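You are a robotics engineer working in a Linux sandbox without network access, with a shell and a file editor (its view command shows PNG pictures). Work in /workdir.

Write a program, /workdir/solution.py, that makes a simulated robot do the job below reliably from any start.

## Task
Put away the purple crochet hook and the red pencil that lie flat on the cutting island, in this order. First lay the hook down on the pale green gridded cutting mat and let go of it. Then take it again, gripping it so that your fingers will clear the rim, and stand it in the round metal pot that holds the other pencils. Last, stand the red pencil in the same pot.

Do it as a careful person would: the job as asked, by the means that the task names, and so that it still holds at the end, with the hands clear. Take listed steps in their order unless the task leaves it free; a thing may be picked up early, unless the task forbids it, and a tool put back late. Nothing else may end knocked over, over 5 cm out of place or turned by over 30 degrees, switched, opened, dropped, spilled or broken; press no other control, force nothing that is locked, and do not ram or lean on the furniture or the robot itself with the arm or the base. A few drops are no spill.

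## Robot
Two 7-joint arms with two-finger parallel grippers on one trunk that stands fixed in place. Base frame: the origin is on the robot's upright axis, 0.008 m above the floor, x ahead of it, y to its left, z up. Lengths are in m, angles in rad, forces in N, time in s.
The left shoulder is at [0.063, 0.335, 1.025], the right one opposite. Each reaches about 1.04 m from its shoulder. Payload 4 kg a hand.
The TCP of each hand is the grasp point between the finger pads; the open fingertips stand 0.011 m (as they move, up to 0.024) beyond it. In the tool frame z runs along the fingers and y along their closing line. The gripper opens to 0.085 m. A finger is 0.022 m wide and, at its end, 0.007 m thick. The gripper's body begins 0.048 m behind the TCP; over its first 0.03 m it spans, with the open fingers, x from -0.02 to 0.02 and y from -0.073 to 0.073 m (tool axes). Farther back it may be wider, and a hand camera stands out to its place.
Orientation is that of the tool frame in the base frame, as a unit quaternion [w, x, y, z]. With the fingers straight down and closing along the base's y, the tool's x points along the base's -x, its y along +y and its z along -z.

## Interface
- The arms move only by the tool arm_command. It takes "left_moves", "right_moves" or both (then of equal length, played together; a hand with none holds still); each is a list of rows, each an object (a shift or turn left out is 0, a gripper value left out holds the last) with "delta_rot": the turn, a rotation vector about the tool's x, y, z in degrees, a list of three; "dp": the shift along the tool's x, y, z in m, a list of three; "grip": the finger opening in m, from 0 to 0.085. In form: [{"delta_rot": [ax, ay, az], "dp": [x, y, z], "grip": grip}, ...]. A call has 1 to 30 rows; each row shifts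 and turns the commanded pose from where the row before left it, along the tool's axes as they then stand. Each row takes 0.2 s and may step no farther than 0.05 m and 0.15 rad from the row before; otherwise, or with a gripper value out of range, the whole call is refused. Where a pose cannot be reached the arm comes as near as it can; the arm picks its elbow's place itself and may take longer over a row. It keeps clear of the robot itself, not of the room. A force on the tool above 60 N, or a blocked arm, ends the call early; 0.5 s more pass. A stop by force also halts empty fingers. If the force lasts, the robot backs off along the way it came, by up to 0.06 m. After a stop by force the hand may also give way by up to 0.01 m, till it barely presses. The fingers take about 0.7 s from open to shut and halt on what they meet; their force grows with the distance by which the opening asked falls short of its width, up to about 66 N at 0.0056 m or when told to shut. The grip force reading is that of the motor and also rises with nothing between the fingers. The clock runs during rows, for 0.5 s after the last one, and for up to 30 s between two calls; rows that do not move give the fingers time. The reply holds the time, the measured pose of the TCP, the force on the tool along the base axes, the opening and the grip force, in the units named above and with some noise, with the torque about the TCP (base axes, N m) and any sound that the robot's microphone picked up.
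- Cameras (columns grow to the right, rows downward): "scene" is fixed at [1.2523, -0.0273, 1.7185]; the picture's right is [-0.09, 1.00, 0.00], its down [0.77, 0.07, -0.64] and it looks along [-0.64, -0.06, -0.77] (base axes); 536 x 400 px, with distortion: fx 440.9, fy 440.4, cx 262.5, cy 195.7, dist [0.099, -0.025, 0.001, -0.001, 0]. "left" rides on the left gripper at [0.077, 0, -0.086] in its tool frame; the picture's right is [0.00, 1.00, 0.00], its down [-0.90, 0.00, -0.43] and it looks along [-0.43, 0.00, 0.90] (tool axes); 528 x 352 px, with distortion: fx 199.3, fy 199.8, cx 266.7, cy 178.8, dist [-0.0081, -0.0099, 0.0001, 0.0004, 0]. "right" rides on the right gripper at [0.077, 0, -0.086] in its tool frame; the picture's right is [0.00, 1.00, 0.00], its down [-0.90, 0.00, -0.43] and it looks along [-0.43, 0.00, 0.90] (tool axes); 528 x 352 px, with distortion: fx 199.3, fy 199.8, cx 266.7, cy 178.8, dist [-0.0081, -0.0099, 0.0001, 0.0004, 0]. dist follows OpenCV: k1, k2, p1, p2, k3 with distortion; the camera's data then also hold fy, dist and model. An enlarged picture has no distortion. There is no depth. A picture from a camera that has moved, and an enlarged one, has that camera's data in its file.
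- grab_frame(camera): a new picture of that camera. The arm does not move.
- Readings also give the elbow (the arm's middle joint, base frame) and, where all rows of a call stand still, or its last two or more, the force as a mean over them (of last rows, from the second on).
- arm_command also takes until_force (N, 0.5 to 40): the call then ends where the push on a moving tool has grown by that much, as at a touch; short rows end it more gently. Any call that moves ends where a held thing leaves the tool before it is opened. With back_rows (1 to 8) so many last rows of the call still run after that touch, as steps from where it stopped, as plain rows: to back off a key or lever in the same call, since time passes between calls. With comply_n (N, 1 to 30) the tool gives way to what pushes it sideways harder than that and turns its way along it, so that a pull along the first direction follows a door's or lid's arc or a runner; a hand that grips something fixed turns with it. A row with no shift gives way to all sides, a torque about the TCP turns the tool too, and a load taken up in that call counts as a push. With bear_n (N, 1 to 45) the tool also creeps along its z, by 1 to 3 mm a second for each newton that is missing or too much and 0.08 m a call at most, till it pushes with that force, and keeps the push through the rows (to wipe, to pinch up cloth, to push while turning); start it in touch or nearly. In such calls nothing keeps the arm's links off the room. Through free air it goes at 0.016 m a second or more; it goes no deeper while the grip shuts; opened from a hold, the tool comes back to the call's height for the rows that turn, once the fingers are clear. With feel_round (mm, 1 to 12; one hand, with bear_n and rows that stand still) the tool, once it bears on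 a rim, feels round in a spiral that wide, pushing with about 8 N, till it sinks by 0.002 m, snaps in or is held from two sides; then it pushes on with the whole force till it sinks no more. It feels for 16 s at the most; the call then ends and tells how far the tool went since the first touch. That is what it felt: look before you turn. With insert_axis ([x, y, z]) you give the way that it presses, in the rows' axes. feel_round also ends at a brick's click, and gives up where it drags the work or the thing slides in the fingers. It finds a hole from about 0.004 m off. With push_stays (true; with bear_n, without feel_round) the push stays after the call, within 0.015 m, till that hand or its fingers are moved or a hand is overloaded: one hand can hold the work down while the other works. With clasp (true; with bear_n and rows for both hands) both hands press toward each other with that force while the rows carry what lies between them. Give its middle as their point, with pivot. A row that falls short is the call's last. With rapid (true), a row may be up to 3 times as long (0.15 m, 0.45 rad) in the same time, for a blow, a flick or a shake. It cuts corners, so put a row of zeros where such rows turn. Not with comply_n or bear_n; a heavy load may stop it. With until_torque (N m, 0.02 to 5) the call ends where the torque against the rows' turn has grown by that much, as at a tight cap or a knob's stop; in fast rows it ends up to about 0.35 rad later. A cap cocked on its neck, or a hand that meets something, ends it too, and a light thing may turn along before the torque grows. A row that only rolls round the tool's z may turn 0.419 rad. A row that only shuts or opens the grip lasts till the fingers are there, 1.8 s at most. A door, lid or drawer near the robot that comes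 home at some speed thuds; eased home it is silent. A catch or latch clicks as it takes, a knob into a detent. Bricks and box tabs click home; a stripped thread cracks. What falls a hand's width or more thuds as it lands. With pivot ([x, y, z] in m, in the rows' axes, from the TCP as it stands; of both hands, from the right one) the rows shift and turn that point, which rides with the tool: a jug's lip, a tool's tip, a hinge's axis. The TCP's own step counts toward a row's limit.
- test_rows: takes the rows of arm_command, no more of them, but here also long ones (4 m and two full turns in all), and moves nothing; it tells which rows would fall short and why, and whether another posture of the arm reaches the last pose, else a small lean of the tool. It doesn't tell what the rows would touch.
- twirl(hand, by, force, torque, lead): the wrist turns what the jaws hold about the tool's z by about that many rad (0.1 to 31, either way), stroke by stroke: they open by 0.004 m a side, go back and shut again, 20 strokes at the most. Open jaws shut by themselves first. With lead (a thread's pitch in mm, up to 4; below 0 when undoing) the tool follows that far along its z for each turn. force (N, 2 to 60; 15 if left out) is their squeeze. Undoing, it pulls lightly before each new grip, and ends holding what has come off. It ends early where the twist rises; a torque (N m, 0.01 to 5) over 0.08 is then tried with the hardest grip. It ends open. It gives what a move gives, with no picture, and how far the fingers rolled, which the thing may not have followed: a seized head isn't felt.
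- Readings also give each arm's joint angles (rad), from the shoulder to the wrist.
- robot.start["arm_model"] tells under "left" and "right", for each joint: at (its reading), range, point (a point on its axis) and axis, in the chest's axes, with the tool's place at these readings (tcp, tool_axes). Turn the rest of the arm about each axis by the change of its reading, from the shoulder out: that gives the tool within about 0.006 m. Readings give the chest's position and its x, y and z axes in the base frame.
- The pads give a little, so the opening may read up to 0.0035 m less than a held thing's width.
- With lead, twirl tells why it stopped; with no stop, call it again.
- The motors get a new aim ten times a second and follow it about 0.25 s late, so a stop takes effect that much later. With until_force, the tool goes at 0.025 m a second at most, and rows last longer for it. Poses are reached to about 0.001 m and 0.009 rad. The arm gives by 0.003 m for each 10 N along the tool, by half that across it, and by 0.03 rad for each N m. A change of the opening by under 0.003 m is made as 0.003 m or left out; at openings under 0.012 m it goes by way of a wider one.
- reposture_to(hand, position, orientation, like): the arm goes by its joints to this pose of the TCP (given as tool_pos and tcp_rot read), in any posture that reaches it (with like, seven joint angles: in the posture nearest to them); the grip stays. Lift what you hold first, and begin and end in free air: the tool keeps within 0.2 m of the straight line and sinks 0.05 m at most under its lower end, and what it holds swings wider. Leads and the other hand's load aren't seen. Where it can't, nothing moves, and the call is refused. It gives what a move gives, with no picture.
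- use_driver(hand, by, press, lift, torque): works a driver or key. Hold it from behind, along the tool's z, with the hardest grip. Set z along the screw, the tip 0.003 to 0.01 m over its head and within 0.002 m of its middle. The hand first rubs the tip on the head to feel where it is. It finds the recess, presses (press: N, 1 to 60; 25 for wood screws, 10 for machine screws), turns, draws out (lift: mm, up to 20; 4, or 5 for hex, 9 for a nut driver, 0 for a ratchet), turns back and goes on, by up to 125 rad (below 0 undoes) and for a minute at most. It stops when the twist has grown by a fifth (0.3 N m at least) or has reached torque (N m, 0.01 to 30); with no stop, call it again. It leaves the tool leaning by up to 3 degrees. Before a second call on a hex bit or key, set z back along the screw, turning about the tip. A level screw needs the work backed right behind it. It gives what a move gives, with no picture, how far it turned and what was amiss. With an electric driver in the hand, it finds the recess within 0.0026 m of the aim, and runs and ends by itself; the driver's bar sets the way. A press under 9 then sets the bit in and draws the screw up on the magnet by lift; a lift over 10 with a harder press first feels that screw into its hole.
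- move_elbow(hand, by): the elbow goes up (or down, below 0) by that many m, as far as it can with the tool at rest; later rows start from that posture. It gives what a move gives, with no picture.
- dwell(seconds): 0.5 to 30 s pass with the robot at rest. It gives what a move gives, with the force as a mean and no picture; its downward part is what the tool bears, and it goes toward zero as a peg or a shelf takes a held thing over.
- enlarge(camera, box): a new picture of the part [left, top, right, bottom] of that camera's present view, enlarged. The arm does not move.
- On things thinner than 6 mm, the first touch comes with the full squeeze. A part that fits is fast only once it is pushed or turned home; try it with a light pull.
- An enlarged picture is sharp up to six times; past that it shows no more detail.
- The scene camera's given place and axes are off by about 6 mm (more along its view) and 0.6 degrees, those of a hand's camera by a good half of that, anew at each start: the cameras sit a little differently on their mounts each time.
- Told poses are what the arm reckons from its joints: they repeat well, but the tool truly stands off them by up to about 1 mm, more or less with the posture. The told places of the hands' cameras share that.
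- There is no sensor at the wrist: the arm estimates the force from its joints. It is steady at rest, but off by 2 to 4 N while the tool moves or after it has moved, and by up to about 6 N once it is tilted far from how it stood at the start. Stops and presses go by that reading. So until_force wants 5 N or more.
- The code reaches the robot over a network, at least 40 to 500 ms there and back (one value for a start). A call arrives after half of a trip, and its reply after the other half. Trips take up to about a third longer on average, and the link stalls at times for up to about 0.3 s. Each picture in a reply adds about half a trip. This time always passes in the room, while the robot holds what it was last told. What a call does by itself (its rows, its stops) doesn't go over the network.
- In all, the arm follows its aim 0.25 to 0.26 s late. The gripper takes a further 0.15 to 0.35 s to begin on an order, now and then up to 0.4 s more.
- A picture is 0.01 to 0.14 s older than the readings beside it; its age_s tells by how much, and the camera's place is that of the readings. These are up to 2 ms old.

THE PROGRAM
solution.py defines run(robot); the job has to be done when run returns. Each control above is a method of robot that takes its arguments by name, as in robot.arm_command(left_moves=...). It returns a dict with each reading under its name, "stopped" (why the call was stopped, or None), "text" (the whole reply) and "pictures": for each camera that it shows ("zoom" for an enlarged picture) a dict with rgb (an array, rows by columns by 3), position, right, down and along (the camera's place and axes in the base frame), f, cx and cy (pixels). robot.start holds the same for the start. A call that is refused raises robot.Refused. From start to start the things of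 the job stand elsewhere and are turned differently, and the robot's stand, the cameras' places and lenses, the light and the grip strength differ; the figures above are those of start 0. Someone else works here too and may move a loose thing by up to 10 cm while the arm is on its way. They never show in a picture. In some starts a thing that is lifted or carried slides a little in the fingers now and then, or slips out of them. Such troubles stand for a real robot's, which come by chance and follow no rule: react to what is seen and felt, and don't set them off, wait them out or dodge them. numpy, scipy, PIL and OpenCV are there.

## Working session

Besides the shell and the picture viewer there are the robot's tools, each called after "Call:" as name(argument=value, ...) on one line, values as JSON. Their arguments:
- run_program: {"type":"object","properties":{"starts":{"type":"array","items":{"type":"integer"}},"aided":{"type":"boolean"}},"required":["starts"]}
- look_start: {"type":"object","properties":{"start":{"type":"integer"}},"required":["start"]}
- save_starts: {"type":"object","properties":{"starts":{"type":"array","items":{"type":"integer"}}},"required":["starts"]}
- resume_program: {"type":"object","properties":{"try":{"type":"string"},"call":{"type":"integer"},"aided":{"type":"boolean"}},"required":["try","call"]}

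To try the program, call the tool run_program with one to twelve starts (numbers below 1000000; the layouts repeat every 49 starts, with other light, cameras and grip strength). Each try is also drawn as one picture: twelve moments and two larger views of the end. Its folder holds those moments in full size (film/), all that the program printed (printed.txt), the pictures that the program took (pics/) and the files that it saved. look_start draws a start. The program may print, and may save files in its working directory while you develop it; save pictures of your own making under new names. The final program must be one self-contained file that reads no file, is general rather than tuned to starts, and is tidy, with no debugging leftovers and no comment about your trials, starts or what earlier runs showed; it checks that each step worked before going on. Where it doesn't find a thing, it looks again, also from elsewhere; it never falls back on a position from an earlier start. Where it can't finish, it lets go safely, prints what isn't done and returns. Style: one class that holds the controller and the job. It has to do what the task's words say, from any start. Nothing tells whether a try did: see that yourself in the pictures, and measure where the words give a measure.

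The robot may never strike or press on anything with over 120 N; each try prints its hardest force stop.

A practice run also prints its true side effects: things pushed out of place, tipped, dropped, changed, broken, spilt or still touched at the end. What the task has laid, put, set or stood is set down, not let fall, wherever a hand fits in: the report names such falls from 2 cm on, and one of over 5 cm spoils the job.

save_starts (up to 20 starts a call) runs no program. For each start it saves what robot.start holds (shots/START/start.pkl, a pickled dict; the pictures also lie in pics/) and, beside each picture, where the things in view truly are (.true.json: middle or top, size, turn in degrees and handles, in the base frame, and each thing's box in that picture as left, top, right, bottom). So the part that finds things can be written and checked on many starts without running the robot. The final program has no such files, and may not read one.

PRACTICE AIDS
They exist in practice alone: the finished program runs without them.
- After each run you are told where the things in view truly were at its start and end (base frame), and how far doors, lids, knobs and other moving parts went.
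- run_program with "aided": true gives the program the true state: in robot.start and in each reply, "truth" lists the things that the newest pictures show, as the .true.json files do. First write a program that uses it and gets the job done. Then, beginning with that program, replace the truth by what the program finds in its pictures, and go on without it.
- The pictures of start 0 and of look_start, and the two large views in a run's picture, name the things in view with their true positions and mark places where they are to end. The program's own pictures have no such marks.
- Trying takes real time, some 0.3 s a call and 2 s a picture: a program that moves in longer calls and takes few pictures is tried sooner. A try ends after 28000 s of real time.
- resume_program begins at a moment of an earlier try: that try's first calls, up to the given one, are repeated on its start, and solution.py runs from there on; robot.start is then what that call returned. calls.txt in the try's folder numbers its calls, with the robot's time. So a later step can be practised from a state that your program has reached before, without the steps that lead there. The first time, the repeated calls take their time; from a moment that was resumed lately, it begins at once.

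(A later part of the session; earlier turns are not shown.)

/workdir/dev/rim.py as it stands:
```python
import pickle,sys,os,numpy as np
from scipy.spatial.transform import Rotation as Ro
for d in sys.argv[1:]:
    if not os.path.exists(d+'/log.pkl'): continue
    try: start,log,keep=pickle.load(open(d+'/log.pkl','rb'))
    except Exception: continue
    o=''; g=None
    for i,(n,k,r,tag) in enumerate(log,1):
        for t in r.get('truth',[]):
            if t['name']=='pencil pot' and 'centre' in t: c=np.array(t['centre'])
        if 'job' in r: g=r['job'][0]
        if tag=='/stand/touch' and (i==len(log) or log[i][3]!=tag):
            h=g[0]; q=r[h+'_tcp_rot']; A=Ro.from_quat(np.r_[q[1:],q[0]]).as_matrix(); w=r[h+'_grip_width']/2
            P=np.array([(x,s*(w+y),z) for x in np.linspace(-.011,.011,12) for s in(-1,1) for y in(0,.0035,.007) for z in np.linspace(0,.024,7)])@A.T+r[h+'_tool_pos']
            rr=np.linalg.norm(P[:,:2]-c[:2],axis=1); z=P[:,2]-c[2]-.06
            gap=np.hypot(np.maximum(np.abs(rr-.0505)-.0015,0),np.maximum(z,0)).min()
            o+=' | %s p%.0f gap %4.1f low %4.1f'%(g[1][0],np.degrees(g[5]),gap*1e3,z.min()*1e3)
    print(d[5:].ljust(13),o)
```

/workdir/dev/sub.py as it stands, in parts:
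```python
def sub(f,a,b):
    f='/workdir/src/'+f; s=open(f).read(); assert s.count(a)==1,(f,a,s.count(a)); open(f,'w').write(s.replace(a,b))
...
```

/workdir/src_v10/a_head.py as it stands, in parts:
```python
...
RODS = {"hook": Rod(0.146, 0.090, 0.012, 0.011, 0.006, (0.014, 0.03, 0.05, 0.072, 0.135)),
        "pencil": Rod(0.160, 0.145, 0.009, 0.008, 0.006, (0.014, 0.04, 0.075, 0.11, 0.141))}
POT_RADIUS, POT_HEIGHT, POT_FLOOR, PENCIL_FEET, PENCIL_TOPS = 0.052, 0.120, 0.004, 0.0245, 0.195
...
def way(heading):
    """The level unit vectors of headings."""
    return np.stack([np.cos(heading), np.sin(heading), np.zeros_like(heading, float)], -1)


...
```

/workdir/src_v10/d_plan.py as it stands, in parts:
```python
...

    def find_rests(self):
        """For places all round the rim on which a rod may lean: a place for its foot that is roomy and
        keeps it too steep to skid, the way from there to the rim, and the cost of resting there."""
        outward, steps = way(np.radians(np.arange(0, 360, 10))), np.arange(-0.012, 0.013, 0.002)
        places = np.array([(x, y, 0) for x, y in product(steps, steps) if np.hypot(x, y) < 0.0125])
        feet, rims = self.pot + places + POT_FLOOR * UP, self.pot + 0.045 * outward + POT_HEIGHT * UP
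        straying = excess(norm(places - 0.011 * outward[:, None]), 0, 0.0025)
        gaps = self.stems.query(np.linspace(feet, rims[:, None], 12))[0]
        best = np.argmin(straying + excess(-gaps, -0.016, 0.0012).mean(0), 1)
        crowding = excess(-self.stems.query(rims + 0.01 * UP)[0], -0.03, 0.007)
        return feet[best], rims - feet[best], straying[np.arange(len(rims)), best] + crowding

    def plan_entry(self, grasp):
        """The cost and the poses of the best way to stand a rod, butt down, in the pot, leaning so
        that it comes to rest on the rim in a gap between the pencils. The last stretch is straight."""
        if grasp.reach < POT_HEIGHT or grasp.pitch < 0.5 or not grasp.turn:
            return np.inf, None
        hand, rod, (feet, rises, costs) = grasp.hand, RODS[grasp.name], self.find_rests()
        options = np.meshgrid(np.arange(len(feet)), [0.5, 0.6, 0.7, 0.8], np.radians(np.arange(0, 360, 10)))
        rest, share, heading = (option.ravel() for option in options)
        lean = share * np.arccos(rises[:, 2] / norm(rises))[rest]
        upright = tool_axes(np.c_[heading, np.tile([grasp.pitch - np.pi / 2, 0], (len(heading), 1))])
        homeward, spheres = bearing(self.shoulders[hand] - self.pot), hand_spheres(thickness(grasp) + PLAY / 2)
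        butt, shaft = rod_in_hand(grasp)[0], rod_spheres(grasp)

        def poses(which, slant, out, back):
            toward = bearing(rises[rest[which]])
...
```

```bash
cd /workdir && cat /tmp/ev.sh; cat dev/evsum.py; ls dev; diff src_v9/d_plan.py src/d_plan.py
```

```text
export OMP_NUM_THREADS=1 OPENBLAS_NUM_THREADS=1; cd /workdir; (V=1 N=1 python3 dev/t26.py /tmp/snap/*_pencil.pkl > /tmp/o1 &  V=1 N=1 python3 dev/t26.py /tmp/snap/*_hook.pkl > /tmp/o2; wait)
import re,sys,numpy as np
for f in sys.argv[1:]:
    R=[re.search(r'c *([\d.]+) rim *(-?\d+) st *(-?\d+)/ *(-?\d+) rod *(-?\d+) az *(-?\d+) lean ([\d.]+) foot *(\d+)',l) for l in open(f)]
    A=np.array([[float(x) for x in m.groups()] for m in R if m])
    print(f,len(A),'of',len(R))
    for n,i in (('cost',0),('rim',1),('hand true',3),('rod true',4),('lean',6),('foot',7)): print('   %-10s'%n,np.percentile(A[:,i],[0,10,50,90,100]).round(2))
arm.py
base.py
calls.py
clear.py
cloud1.pkl
cloud11.pkl
cloud14.pkl
cloud16.pkl
cloud17.pkl
cloud18.pkl
cloud19.pkl
cloud2.pkl
cloud21.pkl
cloud22.pkl
cloud27.pkl
cloud7.pkl
common.py
data.py
debug.py
evsum.py
exp.sh
exp_pen.py
exp_rel.py
flip.py
h1.pkl
h11.pkl
h14.pkl
h16.pkl
h17.pkl
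h18.pkl
h19.pkl
h2.pkl
h21.pkl
h22.pkl
h27.pkl
h7.pkl
hold.py
lint.py
m1.pkl
m11.pkl
m14.pkl
m16.pkl
m17.pkl
m18.pkl
m19.pkl
m2.pkl
m21.pkl
m22.pkl
m27.pkl
m7.pkl
mont.py
off.py
own.py
peek.py
pencils.py
pens.py
pics.py
post.py
post2.py
potmove.py
relief.py
replay.py
rim.py
scn.py
skid.py
skid2.py
skid3.py
skid4.py
slips.py
sub.py
sum.sh
swivel.py
t1.py
t10.py
t11.py
t2.py
t20.py
t21.py
t22.py
t23.py
t24.py
t25.py
t26.py
t27.py
t28.py
t29.py
t3.py
t30.py
t31.py
t32.py
t33.py
t34.py
t35.py
t36.py
t37.py
t4.py
t5.py
t6.py
t7.py
t8.py
t9.py
track.py
33,38c33
<         if grasp is None:
<             return hand_spheres(opening)
<         (butt, axis), rod = rod_in_hand(grasp), RODS[grasp.name]
<         along = np.linspace(0.004, rod.length - 0.002, 20)
<         radii = np.where(along < rod.body, rod.width, rod.neck) / 2
<         return np.vstack([hand_spheres(opening), np.c_[butt + along[:, None] * axis, radii]])
---
>         return hand_spheres(opening) if grasp is None else np.vstack([hand_spheres(opening), rod_spheres(grasp)])
109,118c104,113
<         """For places all round the rim on which a rod may lean: the roomiest place for its foot,
<         the way from there to the rim, and the cost of resting there."""
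<         outward, steps = way(np.radians(np.arange(0, 360, 10)))[:, None], np.arange(-0.012, 0.013, 0.004)
<         shifts = np.array([(x, y, 0) for x, y in product(steps, steps) if np.hypot(x, y) < 0.013])
<         feet = self.pot + 0.01 * outward + shifts + POT_FLOOR * UP
<         rims = self.pot + 0.045 * outward + POT_HEIGHT * UP
<         straying, gaps = excess(norm(shifts), 0, 0.005), self.stems.query(np.linspace(feet, rims, 12))[0]
<         best = np.argmin(straying + excess(-gaps, -0.02, 0.0012).mean(0), 1)
<         feet, rims = feet[np.arange(len(feet)), best], rims[:, 0]
<         return feet, rims - feet, straying[best] + excess(-self.stems.query(rims + 0.01 * UP)[0], -0.03, 0.007)
---
>         """For places all round the rim on which a rod may lean: a place for its foot that is roomy and
>         keeps it too steep to skid, the way from there to the rim, and the cost of resting there."""
>         outward, steps = way(np.radians(np.arange(0, 360, 10))), np.arange(-0.012, 0.013, 0.002)
>         places = np.array([(x, y, 0) for x, y in product(steps, steps) if np.hypot(x, y) < 0.0125])
>         feet, rims = self.pot + places + POT_FLOOR * UP, self.pot + 0.045 * outward + POT_HEIGHT * UP
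>         straying = excess(norm(places - 0.011 * outward[:, None]), 0, 0.0025)
>         gaps = self.stems.query(np.linspace(feet, rims[:, None], 12))[0]
>         best = np.argmin(straying + excess(-gaps, -0.016, 0.0012).mean(0), 1)
>         crowding = excess(-self.stems.query(rims + 0.01 * UP)[0], -0.03, 0.007)
>         return feet[best], rims - feet[best], straying[np.arange(len(rims)), best] + crowding
126c121
<         options = np.meshgrid(np.arange(len(feet)), [0.5, 0.62, 0.74, 0.87], np.radians(np.arange(0, 360, 10)))
---
>         options = np.meshgrid(np.arange(len(feet)), [0.5, 0.6, 0.7, 0.8], np.radians(np.arange(0, 360, 10)))
131c126
<         butt = rod_in_hand(grasp)[0]
---
>         butt, shaft = rod_in_hand(grasp)[0], rod_spheres(grasp)
141,144c136,140
<             rod_gap = self.stems.query(tcp + np.linspace(butt, grasp.point, 12) @ axes)[0].min(-1)
<             hand_gaps = self.stems.query(tcp + spheres[:, :3] @ axes, distance_upper_bound=0.08)[0] - spheres[:, 3]
<             return (self.cost(hand, stances, spheres, entering=True) + excess(-hand_gaps.min(-1), -0.019, 0.0015)
<                     + excess(-rod_gap, -0.02, 0.0025) + excess(rod.width / 2 - rod_gap, -0.01, 0.0008))
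---
>             hand_gaps, rod_gaps = (self.stems.query(tcp + part[:, :3] @ axes, distance_upper_bound=0.08)[0] - part[:, 3]
>                                    for part in (spheres, shaft))
>             rod_gap = np.min(rod_gaps + np.linspace(0.003, 0, len(shaft)), -1)
>             return (self.cost(hand, stances, spheres, least=-0.003, entering=True) + excess(-rod_gap, -0.015, 0.0025)
>                     + excess(-rod_gap, -0.01, 0.0008) + excess(-hand_gaps.min(-1), -0.019, 0.0015))
146c142
<         costs = costs[rest] + excess(-share, -0.87, 0.3) + excess(rod.width / rod.body - lean, -0.08, 0.02)
---
>         costs = costs[rest] + excess(-share, -0.8, 0.12) + excess(rod.width / rod.body - lean, -0.08, 0.02)
```

```bash
cd /workdir && cat dev/t26.py; ls /tmp/snap | wc -l; time bash /tmp/ev.sh && python3 dev/evsum.py /tmp/o2 /tmp/o1; head -5 /tmp/o1
```

```text
# entry plans on snapshots, with true clearances
import pickle,sys,glob,os,time,numpy as np
exec(''.join(open('src/'+f).read()+'\n' for f in ('a_head.py','b_move.py','c_see.py','d_plan.py','e_steps.py')))
np.set_printoptions(precision=2,suppress=True,linewidth=200)
class R: pass
def true_stems(start):
    t=[t for t in start['truth'] if t['name']=='pencil pot' and 'centre' in t][0]; pot=np.array(t['centre'])-.06*UP; yaw=np.radians(t['yaw']); S=[]
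    for az,r,z,L,tilt,d in ((208,38.5,84,160,8.4,208),(256,38.6,88,168,8.6,256),(151,40,96,184,8.4,151),(103,39.6,92,176,8.6,103),(-14,36.7,90,176,14,23),(19,36.4,87,168,13,-17)):
        c=pot+r/1e3*way(yaw+np.radians(az))+z/1e3*UP; u=np.sin(np.radians(tilt))*way(yaw+np.radians(d))+np.cos(np.radians(tilt))*UP
        S.append(c+np.linspace(-.5,.5,90)[:,None]*L/1e3*u)
    return pot,yaw,S
def load(f):
    start,keep=pickle.load(open(f,'rb')); r=R(); r.start=start; j=Job(r); j.__dict__.update(keep); j.missed=[]; return start,j
if __name__=='__main__':
  for f in sys.argv[1:]:
    start,j=load(f); name=f[:-4].split('_')[-1]; j.map_gaps(name); pens=[]
    for n in range(1+(name=='pencil')):
        views,p,truth=pickle.load(open('/tmp/insp/%s_%d.pkl'%('_'.join(f[10:].split('_')[:2]),n),'rb')); views=[View(a.astype(np.float32),b.astype(np.float32),m) for a,b,m in views]; pens+=j.find_pencils(views)+j.find_shafts(views)
    pot,yaw,S=true_stems(truth); j.set_stems(pens+[(p[0],p[-1]) for p in j.stems.data.reshape(-1,80,3) if name=='pencil' and abs(norm(p[-1]-p[0])-.146)<.0001])
    pts=j.stems.data.reshape(-1,80,3); T=cKDTree(np.vstack(S+[p for p in pts if name=='pencil' and abs(norm(p[-1]-p[0])-.146)<.0001]))
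    t0=time.time(); res=sorted([(*j.plan_entry(g),g) for g in j.grasps(name)],key=lambda x:x[0])
    print(f[10:13],f[19:-4].ljust(10),len(pts),end='')
    for c,p,g in res[:int(os.environ.get('N',4))]:
        if c>90: break
        sp=j.spheres(thickness(g)+PLAY/2); ax=tool_axes(p[:,3:]); C=p[:,None,:3]+sp[:,:3]@ax.transpose(0,2,1)
        rim=(np.hypot(norm(C[...,:2]-j.pot[:2])-POT_RADIUS,np.maximum(C[...,2]-j.top-POT_HEIGHT,0))-sp[:,3]); k=np.unravel_index(rim.argmin(),rim.shape); rim=rim.min()
        st=(j.stems.query(C)[0]-.0045-sp[:,3]).min(); tr=(T.query(C)[0]-.0045-sp[:,3]).min(); up=ax[-1]@rod_in_hand(g)[1]
        rod=T.query(p[:,None,:3]+np.linspace(rod_in_hand(g)[0],g.point,30)@ax.transpose(0,2,1))[0].min()-.0045-RODS[name].width/2
        print(' | %s%d c%4.1f rim%2.0f st%2.0f/%2.0f rod%2.0f az%4d'%(g.hand[0],round(np.degrees(g.pitch)),c,rim*1000,st*1000,tr*1000,rod*1000,np.degrees(wrap(bearing(up)-yaw))),end='')
        if os.environ.get('V'): print(' lean %.2f'%np.arccos(up[2]),'foot %2.0f'%(1000*norm((p[-1,:3]+ax[-1]@rod_in_hand(g)[0]-j.pot)[:2])),end='')
    print(' %.1fs'%(time.time()-t0))
66
/tmp/o2 33 of 33
   cost       [16.8  17.74 20.9  26.34 35.6 ]
   rim        [ 3.   3.   3.   4.8 18. ]
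   hand true  [ 8. 11. 14. 16. 16.]
   rod true   [-1.  1.  3.  4.  6.]
   lean       [0.18 0.2  0.22 0.23 0.23]
   foot       [ 6.  9. 11. 12. 12.]
/tmp/o1 33 of 33
   cost       [ 6.7   7.1   9.8  38.56 58.5 ]
   rim        [ 7.   8.2 10.  23.6 29. ]
   hand true  [ 6.  11.2 14.  17.  18. ]
   rod true   [-1.  2.  4.  7. 11.]
   lean       [0.16 0.18 0.23 0.24 0.25]
   foot       [ 4.  8. 10. 12. 12.]
026 120_pencil 25 | r50 c39.7 rim28 st 9/ 6 rod11 az 144 lean 0.16 foot  9 4.8s
026 53_pencil  26 | l60 c 9.8 rim 9 st13/12 rod 7 az  64 lean 0.23 foot 10 4.8s
026 54_pencil  24 | l60 c 8.2 rim 9 st16/18 rod 3 az -62 lean 0.23 foot 10 4.8s
026 57_pencil  24 | r60 c19.4 rim10 st10/13 rod 3 az  65 lean 0.23 foot 11 4.9s
026 60_pencil  23 | r60 c12.6 rim10 st12/13 rod 2 az  63 lean 0.22 foot 12 4.6s
real	2m55.007s
user	4m52.685s
sys	0m10.939s
```

```bash
cd /workdir && python3 - <<'E'
import sys; sys.path.insert(0,'dev')
from sub import sub
sub('d_plan.py','np.arange(-0.012, 0.013, 0.002)','np.arange(-0.016, 0.017, 0.002)')
sub('d_plan.py','np.hypot(x, y) < 0.0125','np.hypot(x, y) < 0.0165')
sub('d_plan.py','self.pot + 0.045 * outward','self.pot + 0.044 * outward')
sub('d_plan.py','places - 0.011 * outward','places - 0.015 * outward')
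E
bash /tmp/ev.sh && python3 dev/evsum.py /tmp/o2 /tmp/o1; cat /tmp/o1 | cut -c1-100
```

```text
/tmp/o2 33 of 33
   cost       [15.5 16.2 21.6 27.1 42.1]
   rim        [ 3.  4.  4.  5. 18.]
   hand true  [ 6.  11.2 14.  15.  16. ]
   rod true   [-2. -2.  1.  4.  4.]
   lean       [0.19 0.19 0.2  0.21 0.22]
   foot       [12. 13. 14. 15. 16.]
/tmp/o1 33 of 33
   cost       [ 5.4   7.38 11.5  39.82 61.  ]
   rim        [ 4.  9. 11. 11. 28.]
   hand true  [ 7. 12. 14. 17. 18.]
   rod true   [-1.   0.2  3.   5.   9. ]
   lean       [0.15 0.19 0.2  0.22 0.23]
   foot       [ 8. 11. 14. 15. 16.]
026 120_pencil 25 | r60 c44.7 rim28 st12/11 rod 9 az 153 lean 0.15 foot  8 4.5s
026 53_pencil  26 | l60 c12.3 rim10 st12/12 rod 7 az  63 lean 0.22 foot 12 4.4s
026 54_pencil  24 | l60 c 9.6 rim11 st15/18 rod 2 az -59 lean 0.20 foot 14 4.4s
026 57_pencil  24 | r50 c18.2 rim 8 st11/12 rod-0 az  66 lean 0.19 foot 15 4.5s
026 60_pencil  23 | r60 c11.5 rim11 st12/13 rod-0 az  64 lean 0.20 foot 14 4.1s
026 61_pencil  23 | r60 c 8.0 rim11 st14/14 rod 1 az  65 lean 0.20 foot 14 4.1s
026 62_pencil  26 | l60 c 9.2 rim11 st14/15 rod 3 az -62 lean 0.20 foot 14 3.9s
026 63_pencil  25 | l40 c51.6 rim 4 st 9/ 7 rod 3 az  35 lean 0.20 foot 11 4.5s
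026 64_pencil  25 | l60 c20.3 rim 9 st12/17 rod 4 az -47 lean 0.23 foot 11 4.3s
026 65_pencil  25 | l60 c11.0 rim10 st15/16 rod 3 az -67 lean 0.21 foot 13 4.2s
026 68_pencil  26 | l60 c13.4 rim 9 st15/17 rod 4 az -54 lean 0.22 foot 12 5.3s
026 71_pencil  25 | r60 c53.4 rim28 st10/12 rod 8 az 153 lean 0.15 foot  8 4.3s
029 61_pencil  23 | r60 c 8.0 rim11 st14/14 rod 1 az  65 lean 0.20 foot 14 4.1s
029 66_pencil  24 | l60 c13.8 rim10 st13/17 rod 3 az -50 lean 0.21 foot 13 4.6s
029 67_pencil  26 | l60 c 7.7 rim10 st15/15 rod 3 az  62 lean 0.21 foot 13 4.4s
029 69_pencil  26 | l60 c 5.9 rim11 st15/14 rod-0 az  58 lean 0.19 foot 16 4.6s
029 70_pencil  24 | r60 c12.9 rim11 st11/12 rod 1 az  66 lean 0.19 foot 15 4.5s
029 72_pencil  26 | l60 c 9.6 rim11 st13/13 rod 5 az  61 lean 0.20 foot 14 4.8s
029 73_pencil  26 | l60 c 9.5 rim10 st14/13 rod 5 az  57 lean 0.21 foot 13 4.6s
029 74_pencil  25 | r60 c14.0 rim10 st12/14 rod 4 az  52 lean 0.20 foot 15 4.2s
029 75_pencil  27 | l60 c10.6 rim11 st13/14 rod 2 az  64 lean 0.20 foot 15 4.8s
029 76_pencil  26 | l60 c10.6 rim10 st13/16 rod 5 az -59 lean 0.21 foot 13 4.8s
029 77_pencil  25 | l60 c 8.1 rim11 st15/15 rod 1 az  64 lean 0.20 foot 15 4.1s
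029 78_pencil  27 | l60 c 7.2 rim11 st14/13 rod 4 az  66 lean 0.20 foot 15 5.0s
031 105_pencil 27 | l60 c15.0 rim 9 st12/13 rod 3 az  39 lean 0.22 foot 12 5.2s
031 108_pencil 23 | l60 c 5.4 rim10 st17/16 rod-1 az  57 lean 0.19 foot 15 4.1s
031 109_pencil 25 | r60 c16.7 rim11 st13/16 rod 2 az  53 lean 0.19 foot 16 4.4s
031 98_pencil  25 | l60 c 7.3 rim11 st14/15 rod 2 az  63 lean 0.20 foot 15 3.8s
032 109_pencil 25 | r60 c18.1 rim10 st13/16 rod 3 az  58 lean 0.21 foot 13 4.1s
033 122_pencil 27 | l60 c10.2 rim11 st12/13 rod 3 az  69 lean 0.20 foot 15 4.4s
033 125_pencil 25 | l60 c11.8 rim10 st13/17 rod 4 az -59 lean 0.21 foot 13 4.2s
033 158_pencil 24 | r60 c11.7 rim11 st13/13 rod 1 az  64 lean 0.20 foot 14 4.0s
033 169_pencil 28 | r60 c61.0 rim28 st 8/11 rod 4 az 153 lean 0.15 foot  8 4.7s
```

```bash
cd /workdir && cp src_v10/d_plan.py src/d_plan.py && python3 - <<'E'
import sys; sys.path.insert(0,'dev')
from sub import sub
sub('d_plan.py','def find_rests(self):','def find_rests(self, rod):')
sub('d_plan.py','''        outward, steps = way(np.radians(np.arange(0, 360, 10))), np.arange(-0.012, 0.013, 0.002)
        places = np.array([(x, y, 0) for x, y in product(steps, steps) if np.hypot(x, y) < 0.0125])
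''','''        outward, steps = way(np.radians(np.arange(0, 360, 10))), np.arange(-0.02, 0.021, 0.002)
        widest = PENCIL_FEET - rod.width
        places = np.array([(x, y, 0) for x, y in product(steps, steps) if np.hypot(x, y) < widest])
''')
sub('d_plan.py','places - 0.011 * outward','places - (widest - 0.0015) * outward')
sub('d_plan.py','''        hand, rod, (feet, rises, costs) = grasp.hand, RODS[grasp.name], self.find_rests()
''','''        hand, rod = grasp.hand, RODS[grasp.name]
        feet, rises, costs = self.find_rests(rod)
''')
E
grep -n find_rests src/*.py dev/debug.py; ./build.sh; bash /tmp/ev.sh && python3 dev/evsum.py /tmp/o2 /tmp/o1
```

```text
src/d_plan.py:103:    def find_rests(self, rod):
src/d_plan.py:122:        feet, rises, costs = self.find_rests(rod)
1469 solution.py
/tmp/o2 33 of 33
   cost       [16.8  17.74 20.9  26.34 35.6 ]
   rim        [ 3.   3.   3.   4.8 18. ]
   hand true  [ 8. 11. 14. 16. 16.]
   rod true   [-1.  1.  3.  4.  6.]
   lean       [0.18 0.2  0.22 0.23 0.23]
   foot       [ 6.  9. 11. 12. 12.]
/tmp/o1 33 of 33
   cost       [ 5.5   7.12 10.4  39.86 65.1 ]
   rim        [ 8. 10. 10. 23. 28.]
   hand true  [ 7. 12. 14. 17. 18.]
   rod true   [0.  2.  3.  6.8 9. ]
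   lean       [0.14 0.17 0.22 0.23 0.23]
   foot       [ 6.  11.  13.  13.8 15. ]
```

Call:
run_program(starts=[149,152,112,77,156,157,160,162,163,164,165,166], aided=true)

```text
start 149: the program ran to its end; ended at 302 s after 153 calls; force stops 0; side effects: none; picture: runs/045_start149/film.png
truly, at the start (base frame, m): crochet hook middle [0.775, -0.017, 0.937], turned 178.0 degrees; cutting mat top [0.774, -0.314, 0.935], turned 176.0 degrees; pencil pot top [0.731, 0.129, 0.936], turned 176.0 degrees; pencil middle [0.671, 0.073, 0.936], turned 178.0 degrees; thread tangle middle [0.548, -0.16, 0.939], turned -121.0 degrees; pin box middle [0.564, 0.019, 0.944], turned 176.0 degrees; marking chalk middle [0.638, -0.248, 0.939], turned -164.0 degrees; thread tangle middle [0.537, -0.42, 0.939], turned -119.0 degrees; thimble middle [0.615, -0.364, 0.946], turned 176.0 degrees; pencil middle [0.695, 0.12, 1.019], turned 176.0 degrees; pencil middle [0.696, 0.142, 1.022], turned 176.0 degrees; thread catcher middle [0.617, 0.256, 0.803], turned 176.0 degrees; pencil middle [0.737, 0.091, 1.024], turned 176.0 degrees; pencil middle [0.742, 0.167, 1.02], turned 176.0 degrees; pencil pot middle [0.731, 0.129, 0.992], turned 176.0 degrees; pencil middle [0.764, 0.109, 1.027], turned 177.0 degrees
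truly, at the end (base frame, m): crochet hook middle [0.711, 0.105, 1.008], turned -44.0 degrees; cutting mat top [0.774, -0.314, 0.935], turned 176.0 degrees; pencil pot top [0.731, 0.129, 0.936], turned 176.0 degrees; pencil middle [0.722, 0.164, 1.015], turned 50.0 degrees; thread tangle middle [0.537, -0.42, 0.939], turned -119.0 degrees; thimble middle [0.615, -0.364, 0.946], turned 176.0 degrees
truly, parts that move: near island drawer slides from 0 (shut) to 312 (open) mm: 0 at the start, 0 to 0 on the way, 0 at the end

start 152: the program ran to its end; ended at 429 s after 235 calls; force stops 0; side effects: none; picture: runs/045_start152/film.png
truly, at the start (base frame, m): crochet hook middle [0.607, 0.002, 0.944], turned 70.0 degrees; cutting mat top [0.906, 0.0, 0.941], turned -95.0 degrees; pencil middle [0.516, -0.092, 0.942], turned -93.0 degrees; pencil middle [0.448, -0.065, 1.029], turned -95.0 degrees; pencil middle [0.47, -0.066, 1.025], turned -96.0 degrees; pencil middle [0.424, -0.018, 1.026], turned -95.0 degrees; pencil middle [0.5, -0.025, 1.03], turned -95.0 degrees; pencil pot middle [0.461, -0.03, 0.999], turned -95.0 degrees; pencil middle [0.447, 0.004, 1.022], turned -95.0 degrees; pencil middle [0.483, 0.002, 1.034], turned -95.0 degrees; pin box middle [0.566, -0.201, 0.951], turned -95.0 degrees; thread catcher middle [0.331, -0.141, 0.81], turned -95.0 degrees; pattern portfolio middle [0.575, 0.271, 0.983], turned -93.0 degrees; pattern portfolio middle [0.574, 0.262, 0.975], turned -81.0 degrees; pattern portfolio middle [0.572, 0.264, 0.964], turned -91.0 degrees; pattern portfolio middle [0.576, 0.253, 0.945], turned -88.0 degrees
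truly, at the end (base frame, m): crochet hook middle [0.433, -0.043, 1.015], turned -150.0 degrees; cutting mat top [0.906, 0.0, 0.941], turned -95.0 degrees; pencil pot top [0.461, -0.03, 0.943], turned -95.0 degrees; pencil middle [0.494, -0.043, 1.021], turned -161.0 degrees; pattern portfolio middle [0.575, 0.271, 0.983], turned -93.0 degrees; pattern portfolio middle [0.574, 0.262, 0.975], turned -81.0 degrees; pattern portfolio middle [0.572, 0.264, 0.964], turned -91.0 degrees; pattern portfolio middle [0.583, 0.268, 0.954], turned -80.0 degrees; pattern portfolio middle [0.576, 0.253, 0.945], turned -88.0 degrees; pencil middle [0.448, -0.065, 1.029], turned -96.0 degrees
truly, parts that move: near island drawer slides from 0 (shut) to 312 (open) mm: 0 at the start, 0 to 0 on the way, 0 at the end

start 112: the program ran to its end; ended at 305 s after 156 calls; force stops 0; side effects: none; picture: runs/045_start112/film.png
truly, at the start (base frame, m): crochet hook middle [0.713, 0.079, 0.942], turned -86.0 degrees; cutting mat top [0.779, -0.208, 0.939], turned -176.0 degrees; pencil middle [0.629, 0.163, 0.941], turned -176.0 degrees; pin box middle [0.529, 0.096, 0.949], turned -176.0 degrees; pencil middle [0.669, 0.226, 1.032], turned 9.0 degrees; thread tangle middle [0.536, -0.084, 0.944], turned -114.0 degrees; thread catcher middle [0.551, 0.338, 0.808], turned -176.0 degrees; pencil middle [0.676, 0.191, 1.02], turned 9.0 degrees; pencil middle [0.692, 0.25, 1.028], turned 9.0 degrees; pencil middle [0.704, 0.175, 1.024], turned 9.0 degrees; pencil pot middle [0.706, 0.213, 0.997], turned 9.0 degrees; pencil middle [0.739, 0.23, 1.023], turned 8.0 degrees; pencil middle [0.743, 0.209, 1.027], turned 9.0 degrees; marking chalk middle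 [0.637, -0.159, 0.944], turned -156.0 degrees; thread tangle middle [0.558, -0.343, 0.944], turned -112.0 degrees; thimble middle [0.629, -0.278, 0.95], turned -176.0 degrees
truly, at the end (base frame, m): crochet hook middle [0.728, 0.19, 1.012], turned -133.0 degrees; cutting mat top [0.779, -0.208, 0.939], turned -176.0 degrees; pencil pot top [0.706, 0.213, 0.941], turned 9.0 degrees; pencil middle [0.72, 0.228, 1.013], turned 121.0 degrees; thread tangle middle [0.558, -0.343, 0.944], turned -112.0 degrees; thread catcher middle [0.551, 0.338, 0.808], turned -176.0 degrees
truly, parts that move: near island drawer slides from 0 (shut) to 312 (open) mm: 0 at the start, 0 to 0 on the way, 0 at the end

start 77: the program ran to its end; ended at 344 s after 150 calls; force stops 0; side effects: none; picture: runs/045_start77/film.png
truly, at the start (base frame, m): crochet hook middle [0.699, -0.003, 0.937], turned 126.0 degrees; cutting mat top [0.797, -0.225, 0.934], turned -177.0 degrees; pencil middle [0.648, 0.146, 0.936], turned -175.0 degrees; pin box middle [0.548, 0.08, 0.944], turned -177.0 degrees; thread tangle middle [0.554, -0.1, 0.939], turned -114.0 degrees; pencil middle [0.667, 0.196, 1.018], turned -177.0 degrees; pencil middle [0.664, 0.217, 1.022], turned -177.0 degrees; thread catcher middle [0.572, 0.322, 0.803], turned -177.0 degrees; pencil middle [0.712, 0.172, 1.023], turned -177.0 degrees; marking chalk middle [0.655, -0.176, 0.939], turned -157.0 degrees; pencil middle [0.707, 0.248, 1.019], turned -177.0 degrees; pencil pot middle [0.701, 0.21, 0.992], turned -177.0 degrees; thread tangle middle [0.575, -0.359, 0.939], turned -112.0 degrees; pencil middle [0.736, 0.193, 1.027], turned -176.0 degrees; thimble middle [0.646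, -0.295, 0.945], turned -177.0 degrees; pencil middle [0.733, 0.229, 1.015], turned -177.0 degrees
truly, at the end (base frame, m): crochet hook middle [0.684, 0.183, 1.007], turned -33.0 degrees; cutting mat top [0.797, -0.225, 0.934], turned -177.0 degrees; pencil pot top [0.701, 0.21, 0.936], turned -177.0 degrees; pencil middle [0.683, 0.239, 1.015], turned 50.0 degrees; thread tangle middle [0.575, -0.359, 0.939], turned -112.0 degrees
truly, parts that move: near island drawer slides from 0 (shut) to 312 (open) mm: 0 at the start, 0 to 0 on the way, 0 at the end

start 156: the program ran to its end; ended at 296 s after 156 calls; force stops 0; side effects: none; picture: runs/045_start156/film.png
truly, at the start (base frame, m): crochet hook middle [0.774, 0.06, 0.942], turned -177.0 degrees; cutting mat top [0.803, -0.215, 0.939], turned -175.0 degrees; pencil middle [0.645, 0.152, 0.94], turned -174.0 degrees; thread tangle middle [0.557, -0.096, 0.944], turned -113.0 degrees; pin box middle [0.547, 0.084, 0.949], turned -175.0 degrees; pencil middle [0.66, 0.224, 1.026], turned -175.0 degrees; pencil middle [0.663, 0.203, 1.023], turned -176.0 degrees; marking chalk middle [0.66, -0.169, 0.943], turned -155.0 degrees; thread catcher middle [0.565, 0.326, 0.807], turned -175.0 degrees; thread tangle middle [0.585, -0.354, 0.944], turned -111.0 degrees; pencil middle [0.708, 0.18, 1.028], turned -175.0 degrees; thimble middle [0.654, -0.288, 0.95], turned -175.0 degrees; pencil middle [0.701, 0.256, 1.024], turned -175.0 degrees; pencil pot middle [0.696, 0.217, 0.996], turned -175.0 degrees; pencil middle [0.732, 0.202, 1.032], turned -175.0 degrees; pencil middle [0.728, 0.238, 1.02], turned -175.0 degrees
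truly, at the end (base frame, m): crochet hook middle [0.678, 0.191, 1.012], turned -37.0 degrees; cutting mat top [0.804, -0.215, 0.939], turned -175.0 degrees; pencil pot top [0.696, 0.217, 0.94], turned -175.0 degrees; pencil middle [0.682, 0.25, 1.019], turned 1.0 degrees; thread tangle middle [0.585, -0.354, 0.944], turned -111.0 degrees
truly, parts that move: near island drawer slides from 0 (shut) to 312 (open) mm: 0 at the start, 0 to 0 on the way, 0 at the end

start 157: the program ran to its end; ended at 285 s after 155 calls; force stops 0; side effects: none; picture: runs/045_start157/film.png
truly, at the start (base frame, m): crochet hook middle [0.61, 0.017, 0.928], turned 91.0 degrees; cutting mat top [0.794, -0.174, 0.925], turned -174.0 degrees; pencil middle [0.628, 0.19, 0.927], turned -174.0 degrees; thread tangle middle [0.545, -0.061, 0.93], turned -111.0 degrees; pin box middle [0.53, 0.119, 0.953], turned 6.0 degrees; pencil middle [0.661, 0.291, 1.013], turned -166.0 degrees; pencil middle [0.667, 0.27, 1.009], turned -166.0 degrees; thread catcher middle [0.542, 0.361, 0.794], turned -174.0 degrees; marking chalk middle [0.649, -0.132, 0.93], turned -154.0 degrees; pencil middle [0.696, 0.329, 1.01], turned -166.0 degrees; pencil middle [0.716, 0.255, 1.014], turned -166.0 degrees; pencil pot middle [0.697, 0.29, 0.983], turned -166.0 degrees; pencil middle [0.725, 0.316, 1.007], turned -166.0 degrees; pencil middle [0.736, 0.281, 1.018], turned -165.0 degrees; thread tangle middle [0.578, -0.319, 0.93], turned -109.0 degrees; thimble middle [0.646, -0.251, 0.937], turned -174.0 degrees
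truly, at the end (base frame, m): crochet hook middle [0.687, 0.261, 0.998], turned -22.0 degrees; cutting mat top [0.794, -0.174, 0.925], turned -174.0 degrees; pencil pot top [0.697, 0.29, 0.927], turned -166.0 degrees; pencil middle [0.675, 0.314, 1.005], turned 59.0 degrees; thread tangle middle [0.578, -0.319, 0.93], turned -109.0 degrees; pencil middle [0.661, 0.291, 1.013], turned -166.0 degrees; thread catcher middle [0.542, 0.361, 0.794], turned -174.0 degrees
truly, parts that move: near island drawer slides from 0 (shut) to 312 (open) mm: 0 at the start, 0 to 0 on the way, 0 at the end

start 160: the program ran to its end; ended at 333 s after 186 calls; force stops 0; side effects: none; picture: runs/045_start160/film.png
truly, at the start (base frame, m): crochet hook middle [0.65, -0.06, 0.93], turned 103.0 degrees; cutting mat top [0.749, -0.27, 0.927], turned 178.0 degrees; pencil middle [0.637, 0.114, 0.928], turned 179.0 degrees; thread tangle middle [0.519, -0.122, 0.932], turned -120.0 degrees; pin box middle [0.53, 0.058, 0.937], turned 178.0 degrees; pencil middle [0.66, 0.183, 1.015], turned 178.0 degrees; pencil middle [0.66, 0.162, 1.011], turned 177.0 degrees; marking chalk middle [0.612, -0.207, 0.931], turned -162.0 degrees; thread catcher middle [0.578, 0.296, 0.795], turned 178.0 degrees; thread tangle middle [0.514, -0.382, 0.932], turned -118.0 degrees; pencil middle [0.702, 0.134, 1.016], turned 178.0 degrees; thimble middle [0.592, -0.324, 0.938], turned 178.0 degrees; pencil middle [0.705, 0.21, 1.012], turned 178.0 degrees; pencil pot middle [0.695, 0.172, 0.984], turned 178.0 degrees; pencil middle [0.729, 0.152, 1.02], turned 178.0 degrees; pencil middle [0.729, 0.189, 1.008], turned 178.0 degrees
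truly, at the end (base frame, m): crochet hook middle [0.676, 0.147, 1.0], turned -42.0 degrees; cutting mat top [0.748, -0.271, 0.927], turned 178.0 degrees; pencil pot top [0.695, 0.172, 0.928], turned 178.0 degrees; pencil middle [0.682, 0.204, 1.007], turned -39.0 degrees; thread tangle middle [0.514, -0.382, 0.932], turned -118.0 degrees; thimble middle [0.591, -0.325, 0.938], turned 178.0 degrees
truly, parts that move: near island drawer slides from 0 (shut) to 312 (open) mm: 0 at the start, 0 to 0 on the way, 0 at the end

start 162: the program ran to its end; ended at 368 s after 192 calls; force stops 0; side effects: none; picture: runs/045_start162/film.png
truly, at the start (base frame, m): crochet hook middle [0.698, 0.032, 0.928], turned -149.0 degrees; cutting mat top [0.764, -0.279, 0.925], turned -179.0 degrees; pencil pot top [0.716, 0.216, 0.926], turned -175.0 degrees; pencil middle [0.634, 0.099, 0.926], turned -179.0 degrees; pin box middle [0.53, 0.037, 0.935], turned -179.0 degrees; thread catcher middle [0.565, 0.278, 0.793], turned -179.0 degrees; pencil middle [0.679, 0.223, 1.013], turned -175.0 degrees; pencil middle [0.682, 0.201, 1.009], turned -176.0 degrees; pencil middle [0.721, 0.254, 1.01], turned -175.0 degrees; pencil middle [0.728, 0.179, 1.014], turned -175.0 degrees; thread tangle middle [0.527, -0.143, 0.93], turned -117.0 degrees; pencil pot middle [0.716, 0.216, 0.982], turned -175.0 degrees; pencil middle [0.752, 0.2, 1.018], turned -175.0 degrees; pencil middle [0.747, 0.237, 1.006], turned -175.0 degrees; marking chalk middle [0.624, -0.223, 0.929], turned -159.0 degrees; thread tangle middle [0.536, -0.403, 0.93], turned -115.0 degrees
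truly, at the end (base frame, m): crochet hook middle [0.7, 0.187, 0.998], turned -34.0 degrees; cutting mat top [0.764, -0.279, 0.925], turned -179.0 degrees; pencil pot top [0.716, 0.216, 0.926], turned -175.0 degrees; pencil middle [0.694, 0.239, 1.004], turned 41.0 degrees; thread tangle middle [0.536, -0.403, 0.93], turned -115.0 degrees; thimble middle [0.61, -0.342, 0.936], turned -179.0 degrees
truly, parts that move: near island drawer slides from 0 (shut) to 312 (open) mm: 0 at the start, 0 to 0 on the way, 0 at the end

start 163: the program ran to its end; ended at 467 s after 227 calls; force stops 0; side effects: none; picture: runs/045_start163/film.png
truly, at the start (base frame, m): crochet hook middle [0.496, 0.071, 0.932], turned -94.0 degrees; cutting mat top [0.886, 0.073, 0.929], turned 85.0 degrees; pencil middle [0.504, -0.062, 0.93], turned -91.0 degrees; pencil middle [0.467, 0.031, 1.022], turned -92.0 degrees; pencil middle [0.43, 0.031, 1.01], turned -92.0 degrees; pencil middle [0.409, 0.007, 1.014], turned -92.0 degrees; pencil middle [0.485, 0.004, 1.018], turned -92.0 degrees; pencil pot middle [0.447, -0.003, 0.986], turned -92.0 degrees; pencil middle [0.435, -0.039, 1.017], turned -93.0 degrees; pencil middle [0.457, -0.038, 1.013], turned -93.0 degrees; pattern portfolio middle [0.545, 0.295, 0.962], turned -78.0 degrees; pattern portfolio middle [0.546, 0.303, 0.97], turned -90.0 degrees; pattern portfolio middle [0.542, 0.296, 0.951], turned -88.0 degrees; pattern portfolio middle [0.547, 0.286, 0.932], turned -85.0 degrees; pattern portfolio middle [0.554, 0.301, 0.941], turned -77.0 degrees; thread catcher middle [0.322, -0.12, 0.797], turned -92.0 degrees
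truly, at the end (base frame, m): crochet hook middle [0.468, -0.022, 1.001], turned 52.0 degrees; cutting mat top [0.886, 0.073, 0.929], turned 85.0 degrees; pencil pot top [0.447, -0.003, 0.93], turned -92.0 degrees; pencil middle [0.416, -0.016, 1.009], turned 171.0 degrees; pattern portfolio middle [0.546, 0.303, 0.97], turned -90.0 degrees; pattern portfolio middle [0.545, 0.295, 0.962], turned -78.0 degrees; pattern portfolio middle [0.542, 0.296, 0.951], turned -88.0 degrees; pattern portfolio middle [0.554, 0.301, 0.941], turned -77.0 degrees; pattern portfolio middle [0.547, 0.286, 0.932], turned -85.0 degrees
truly, parts that move: near island drawer slides from 0 (shut) to 312 (open) mm: 0 at the start, 0 to 0 on the way, 0 at the end

start 164: the program ran to its end; ended at 282 s after 142 calls; force stops 0; side effects: none; picture: runs/045_start164/film.png
truly, at the start (base frame, m): crochet hook middle [0.646, -0.146, 0.929], turned 82.0 degrees; cutting mat top [0.899, 0.011, 0.926], turned -95.0 degrees; pencil pot top [0.455, -0.023, 0.928], turned -95.0 degrees; pencil middle [0.51, -0.084, 0.928], turned -93.0 degrees; pencil middle [0.44, 0.012, 1.008], turned -95.0 degrees; pencil middle [0.418, -0.011, 1.011], turned -95.0 degrees; pencil middle [0.476, 0.01, 1.019], turned -95.0 degrees; pencil middle [0.494, -0.017, 1.015], turned -95.0 degrees; pencil middle [0.442, -0.057, 1.014], turned -95.0 degrees; pencil pot middle [0.455, -0.023, 0.984], turned -95.0 degrees; pencil middle [0.463, -0.058, 1.01], turned -96.0 degrees; pattern portfolio middle [0.566, 0.28, 0.968], turned -92.0 degrees; pattern portfolio middle [0.565, 0.271, 0.96], turned -80.0 degrees; pattern portfolio middle [0.563, 0.272, 0.949], turned -91.0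 degrees; pattern portfolio middle [0.567, 0.262, 0.93], turned -88.0 degrees; pattern portfolio middle [0.575, 0.277, 0.939], turned -80.0 degrees
truly, at the end (base frame, m): crochet hook middle [0.427, -0.038, 1.0], turned -51.0 degrees; cutting mat top [0.899, 0.011, 0.926], turned -95.0 degrees; pencil pot top [0.455, -0.023, 0.928], turned -95.0 degrees; pencil middle [0.484, -0.04, 1.007], turned -148.0 degrees; pattern portfolio middle [0.566, 0.28, 0.968], turned -92.0 degrees; pattern portfolio middle [0.565, 0.271, 0.96], turned -80.0 degrees; pattern portfolio middle [0.563, 0.272, 0.949], turned -91.0 degrees; pattern portfolio middle [0.575, 0.277, 0.939], turned -80.0 degrees; pattern portfolio middle [0.567, 0.262, 0.93], turned -88.0 degrees
truly, parts that move: near island drawer slides from 0 (shut) to 312 (open) mm: 0 at the start, 0 to 0 on the way, 0 at the end

start 165: the program ran to its end; ended at 307 s after 176 calls; force stops 0; side effects: none; picture: runs/045_start165/film.png
truly, at the start (base frame, m): crochet hook middle [0.726, -0.061, 0.938], turned 22.0 degrees; cutting mat top [0.754, -0.306, 0.935], turned 176.0 degrees; pencil middle [0.652, 0.081, 0.936], turned 178.0 degrees; thread tangle middle [0.528, -0.151, 0.94], turned -121.0 degrees; pin box middle [0.545, 0.028, 0.962], turned -4.0 degrees; marking chalk middle [0.619, -0.239, 0.939], turned -164.0 degrees; thread tangle middle [0.517, -0.411, 0.94], turned -119.0 degrees; thimble middle [0.595, -0.356, 0.946], turned 176.0 degrees; pencil middle [0.677, 0.128, 1.019], turned 175.0 degrees; pencil middle [0.678, 0.15, 1.022], turned 176.0 degrees; thread catcher middle [0.599, 0.265, 0.803], turned 176.0 degrees; pencil middle [0.719, 0.099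, 1.024], turned 176.0 degrees; pencil pot middle [0.712, 0.137, 0.992], turned 176.0 degrees; pencil middle [0.723, 0.175, 1.02], turned 176.0 degrees; pencil middle [0.746, 0.117, 1.028], turned 176.0 degrees; cutting mat middle [0.754, -0.306, 0.934], turned 176.0 degrees
truly, at the end (base frame, m): crochet hook middle [0.694, 0.112, 1.008], turned -40.0 degrees; cutting mat top [0.754, -0.306, 0.935], turned 176.0 degrees; pencil pot top [0.712, 0.137, 0.936], turned 176.0 degrees; pencil middle [0.702, 0.169, 1.015], turned 50.0 degrees; thread tangle middle [0.517, -0.411, 0.94], turned -119.0 degrees; thimble middle [0.595, -0.356, 0.946], turned 176.0 degrees
truly, parts that move: near island drawer slides from 0 (shut) to 312 (open) mm: 0 at the start, 0 to 0 on the way, 0 at the end

start 166: the program ran to its end; ended at 306 s after 151 calls; force stops 0; side effects: none; picture: runs/045_start166/film.png
truly, at the start (base frame, m): crochet hook middle [0.629, -0.036, 0.927], turned 2.0 degrees; cutting mat top [0.897, 0.043, 0.924], turned -93.0 degrees; pencil middle [0.511, -0.063, 0.926], turned -93.0 degrees; pencil middle [0.493, 0.032, 1.012], turned 168.0 degrees; pencil middle [0.542, 0.05, 1.009], turned 168.0 degrees; pencil middle [0.49, 0.011, 1.008], turned 168.0 degrees; pencil middle [0.562, 0.026, 1.006], turned 168.0 degrees; pencil pot middle [0.526, 0.015, 0.982], turned 168.0 degrees; pencil middle [0.527, -0.024, 1.013], turned 168.0 degrees; pencil middle [0.556, -0.01, 1.017], turned 169.0 degrees; pattern portfolio middle [0.554, 0.292, 0.958], turned -78.0 degrees; pattern portfolio middle [0.555, 0.301, 0.966], turned -90.0 degrees; pattern portfolio middle [0.552, 0.293, 0.947], turned -89.0 degrees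; pattern portfolio middle [0.557, 0.283, 0.928], turned -86.0 degrees; pattern portfolio middle [0.564, 0.298, 0.937], turned -78.0 degrees; thread catcher middle [0.329, -0.121, 0.793], turned -93.0 degrees
truly, at the end (base frame, m): crochet hook middle [0.512, 0.04, 0.997], turned -152.0 degrees; cutting mat top [0.897, 0.043, 0.924], turned -93.0 degrees; pencil pot top [0.525, 0.014, 0.926], turned 168.0 degrees; pencil middle [0.505, -0.011, 1.004], turned 147.0 degrees; pattern portfolio middle [0.555, 0.301, 0.966], turned -90.0 degrees; pattern portfolio middle [0.554, 0.292, 0.958], turned -78.0 degrees; pattern portfolio middle [0.552, 0.293, 0.947], turned -89.0 degrees; pattern portfolio middle [0.564, 0.298, 0.937], turned -78.0 degrees; pattern portfolio middle [0.557, 0.283, 0.928], turned -86.0 degrees
truly, parts that move: near island drawer slides from 0 (shut) to 312 (open) mm: 0 at the start, 0 to 0 on the way, 0 at the end
```

```bash
cd /workdir; python3 dev/skid4.py runs/045_*; for d in runs/045_*; do echo $d $(cat $d/printed.txt | tr '\n' ';' | cut -c1-250); done; python3 dev/rim.py runs/045_* | tail -30 | cut -c1-150; grep -n "touch" runs/045_start112/dbg.txt | tail -3 | cut -c1-200
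```

```text
045_start112   foot   7 side   0 lean  10/ 9 drop -0 potaz   22 rel  171  r 21 tilt 29 -> 29 after  26 <<<
045_start149   foot  17 side  -2 lean  12/12 drop  0 potaz  -64 rel  -28  r 35 tilt 13 -> 13 after  27 
045_start152   foot  13 side   3 lean  13/13 drop  4 potaz   61 rel   35  r 35 tilt 13 -> 13 after  24 
045_start156   foot  14 side  -1 lean  12/12 drop  4 potaz  -65 rel    0  r 36 tilt 12 -> 13 after  25 
045_start157   foot  10 side   7 lean  14/13 drop  0 potaz  -72 rel  -28  r 33 tilt 15 -> 15 after  27 
045_start160   foot  13 side   2 lean  12/12 drop  5 potaz  -67 rel  -29  r 35 tilt 13 -> 14 after  28 
045_start162   foot   8 side   2 lean  14/13 drop  0 potaz  -56 rel   -1  r 32 tilt 16 -> 16 after  26 
045_start163   foot  16 side   3 lean  12/13 drop  0 potaz  -70 rel  -31  r 34 tilt 14 -> 14 after  34 
045_start164   foot  13 side  -0 lean  12/13 drop  1 potaz   64 rel   29  r 34 tilt 13 -> 13 after  28 
045_start165   foot  14 side  -6 lean  12/13 drop  0 potaz  -60 rel  -24  r 34 tilt 15 -> 15 after  26 
045_start166   foot  15 side   4 lean  12/15 drop  0 potaz   56 rel   14  r 32 tilt 14 -> 14 after  28 
045_start77    foot  18 side  -0 lean  11/12 drop  0 potaz  -60 rel  -17  r 34 tilt 13 -> 13 after  34 
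runs/045_start112
runs/045_start149
runs/045_start152
runs/045_start156
runs/045_start157
runs/045_start160
runs/045_start162
runs/045_start163
runs/045_start164
runs/045_start165
runs/045_start166
runs/045_start77
045_start112   | h p50 gap 14.4 low  3.4 | p p60 gap 21.3 low  9.7
045_start149   | h p60 gap  4.8 low  4.3 | p p60 gap  5.9 low  3.4
045_start152   | h p50 gap  3.9 low  1.1 | p p50 gap  4.9 low  3.8
045_start156   | h p60 gap  5.4 low  4.9 | p p50 gap  5.2 low  5.0
045_start157   | h p60 gap  5.2 low  4.5 | p p60 gap 10.1 low  7.8
045_start160   | h p60 gap  6.7 low  5.5 | p p50 gap  6.4 low  5.9
045_start162   | h p60 gap  6.1 low  6.0 | p p60 gap  5.5 low  4.6
045_start163   | h p60 gap  5.4 low  4.4 | p p60 gap  6.5 low  4.2
045_start164   | h p60 gap  4.5 low  4.5 | p p60 gap  5.3 low  3.7
045_start165   | h p60 gap  4.8 low  4.0 | p p60 gap  6.8 low  5.0
045_start166   | h p60 gap  5.6 low  5.6 | p p60 gap  6.0 low  4.2
045_start77    | h p60 gap  5.2 low  5.2 | p p50 gap  5.9 low  4.6
37:[113 220] touch True [ 0.7   -0.318  0.966  1.679  0.527 -0.   ] F[0.8, -0.3, 2.5] over 0.2
42:[127 251] touch True [ 0.688 -0.205  0.961 -1.462  1.05  -0.002] F[1.9, -2.4, 4.5] over -0.5
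48:[140 278] touch False [ 0.72   0.218  1.093 -2.448 -0.362  0.026] F[-1.6, 0.8, 3.4] dz -4.1
```

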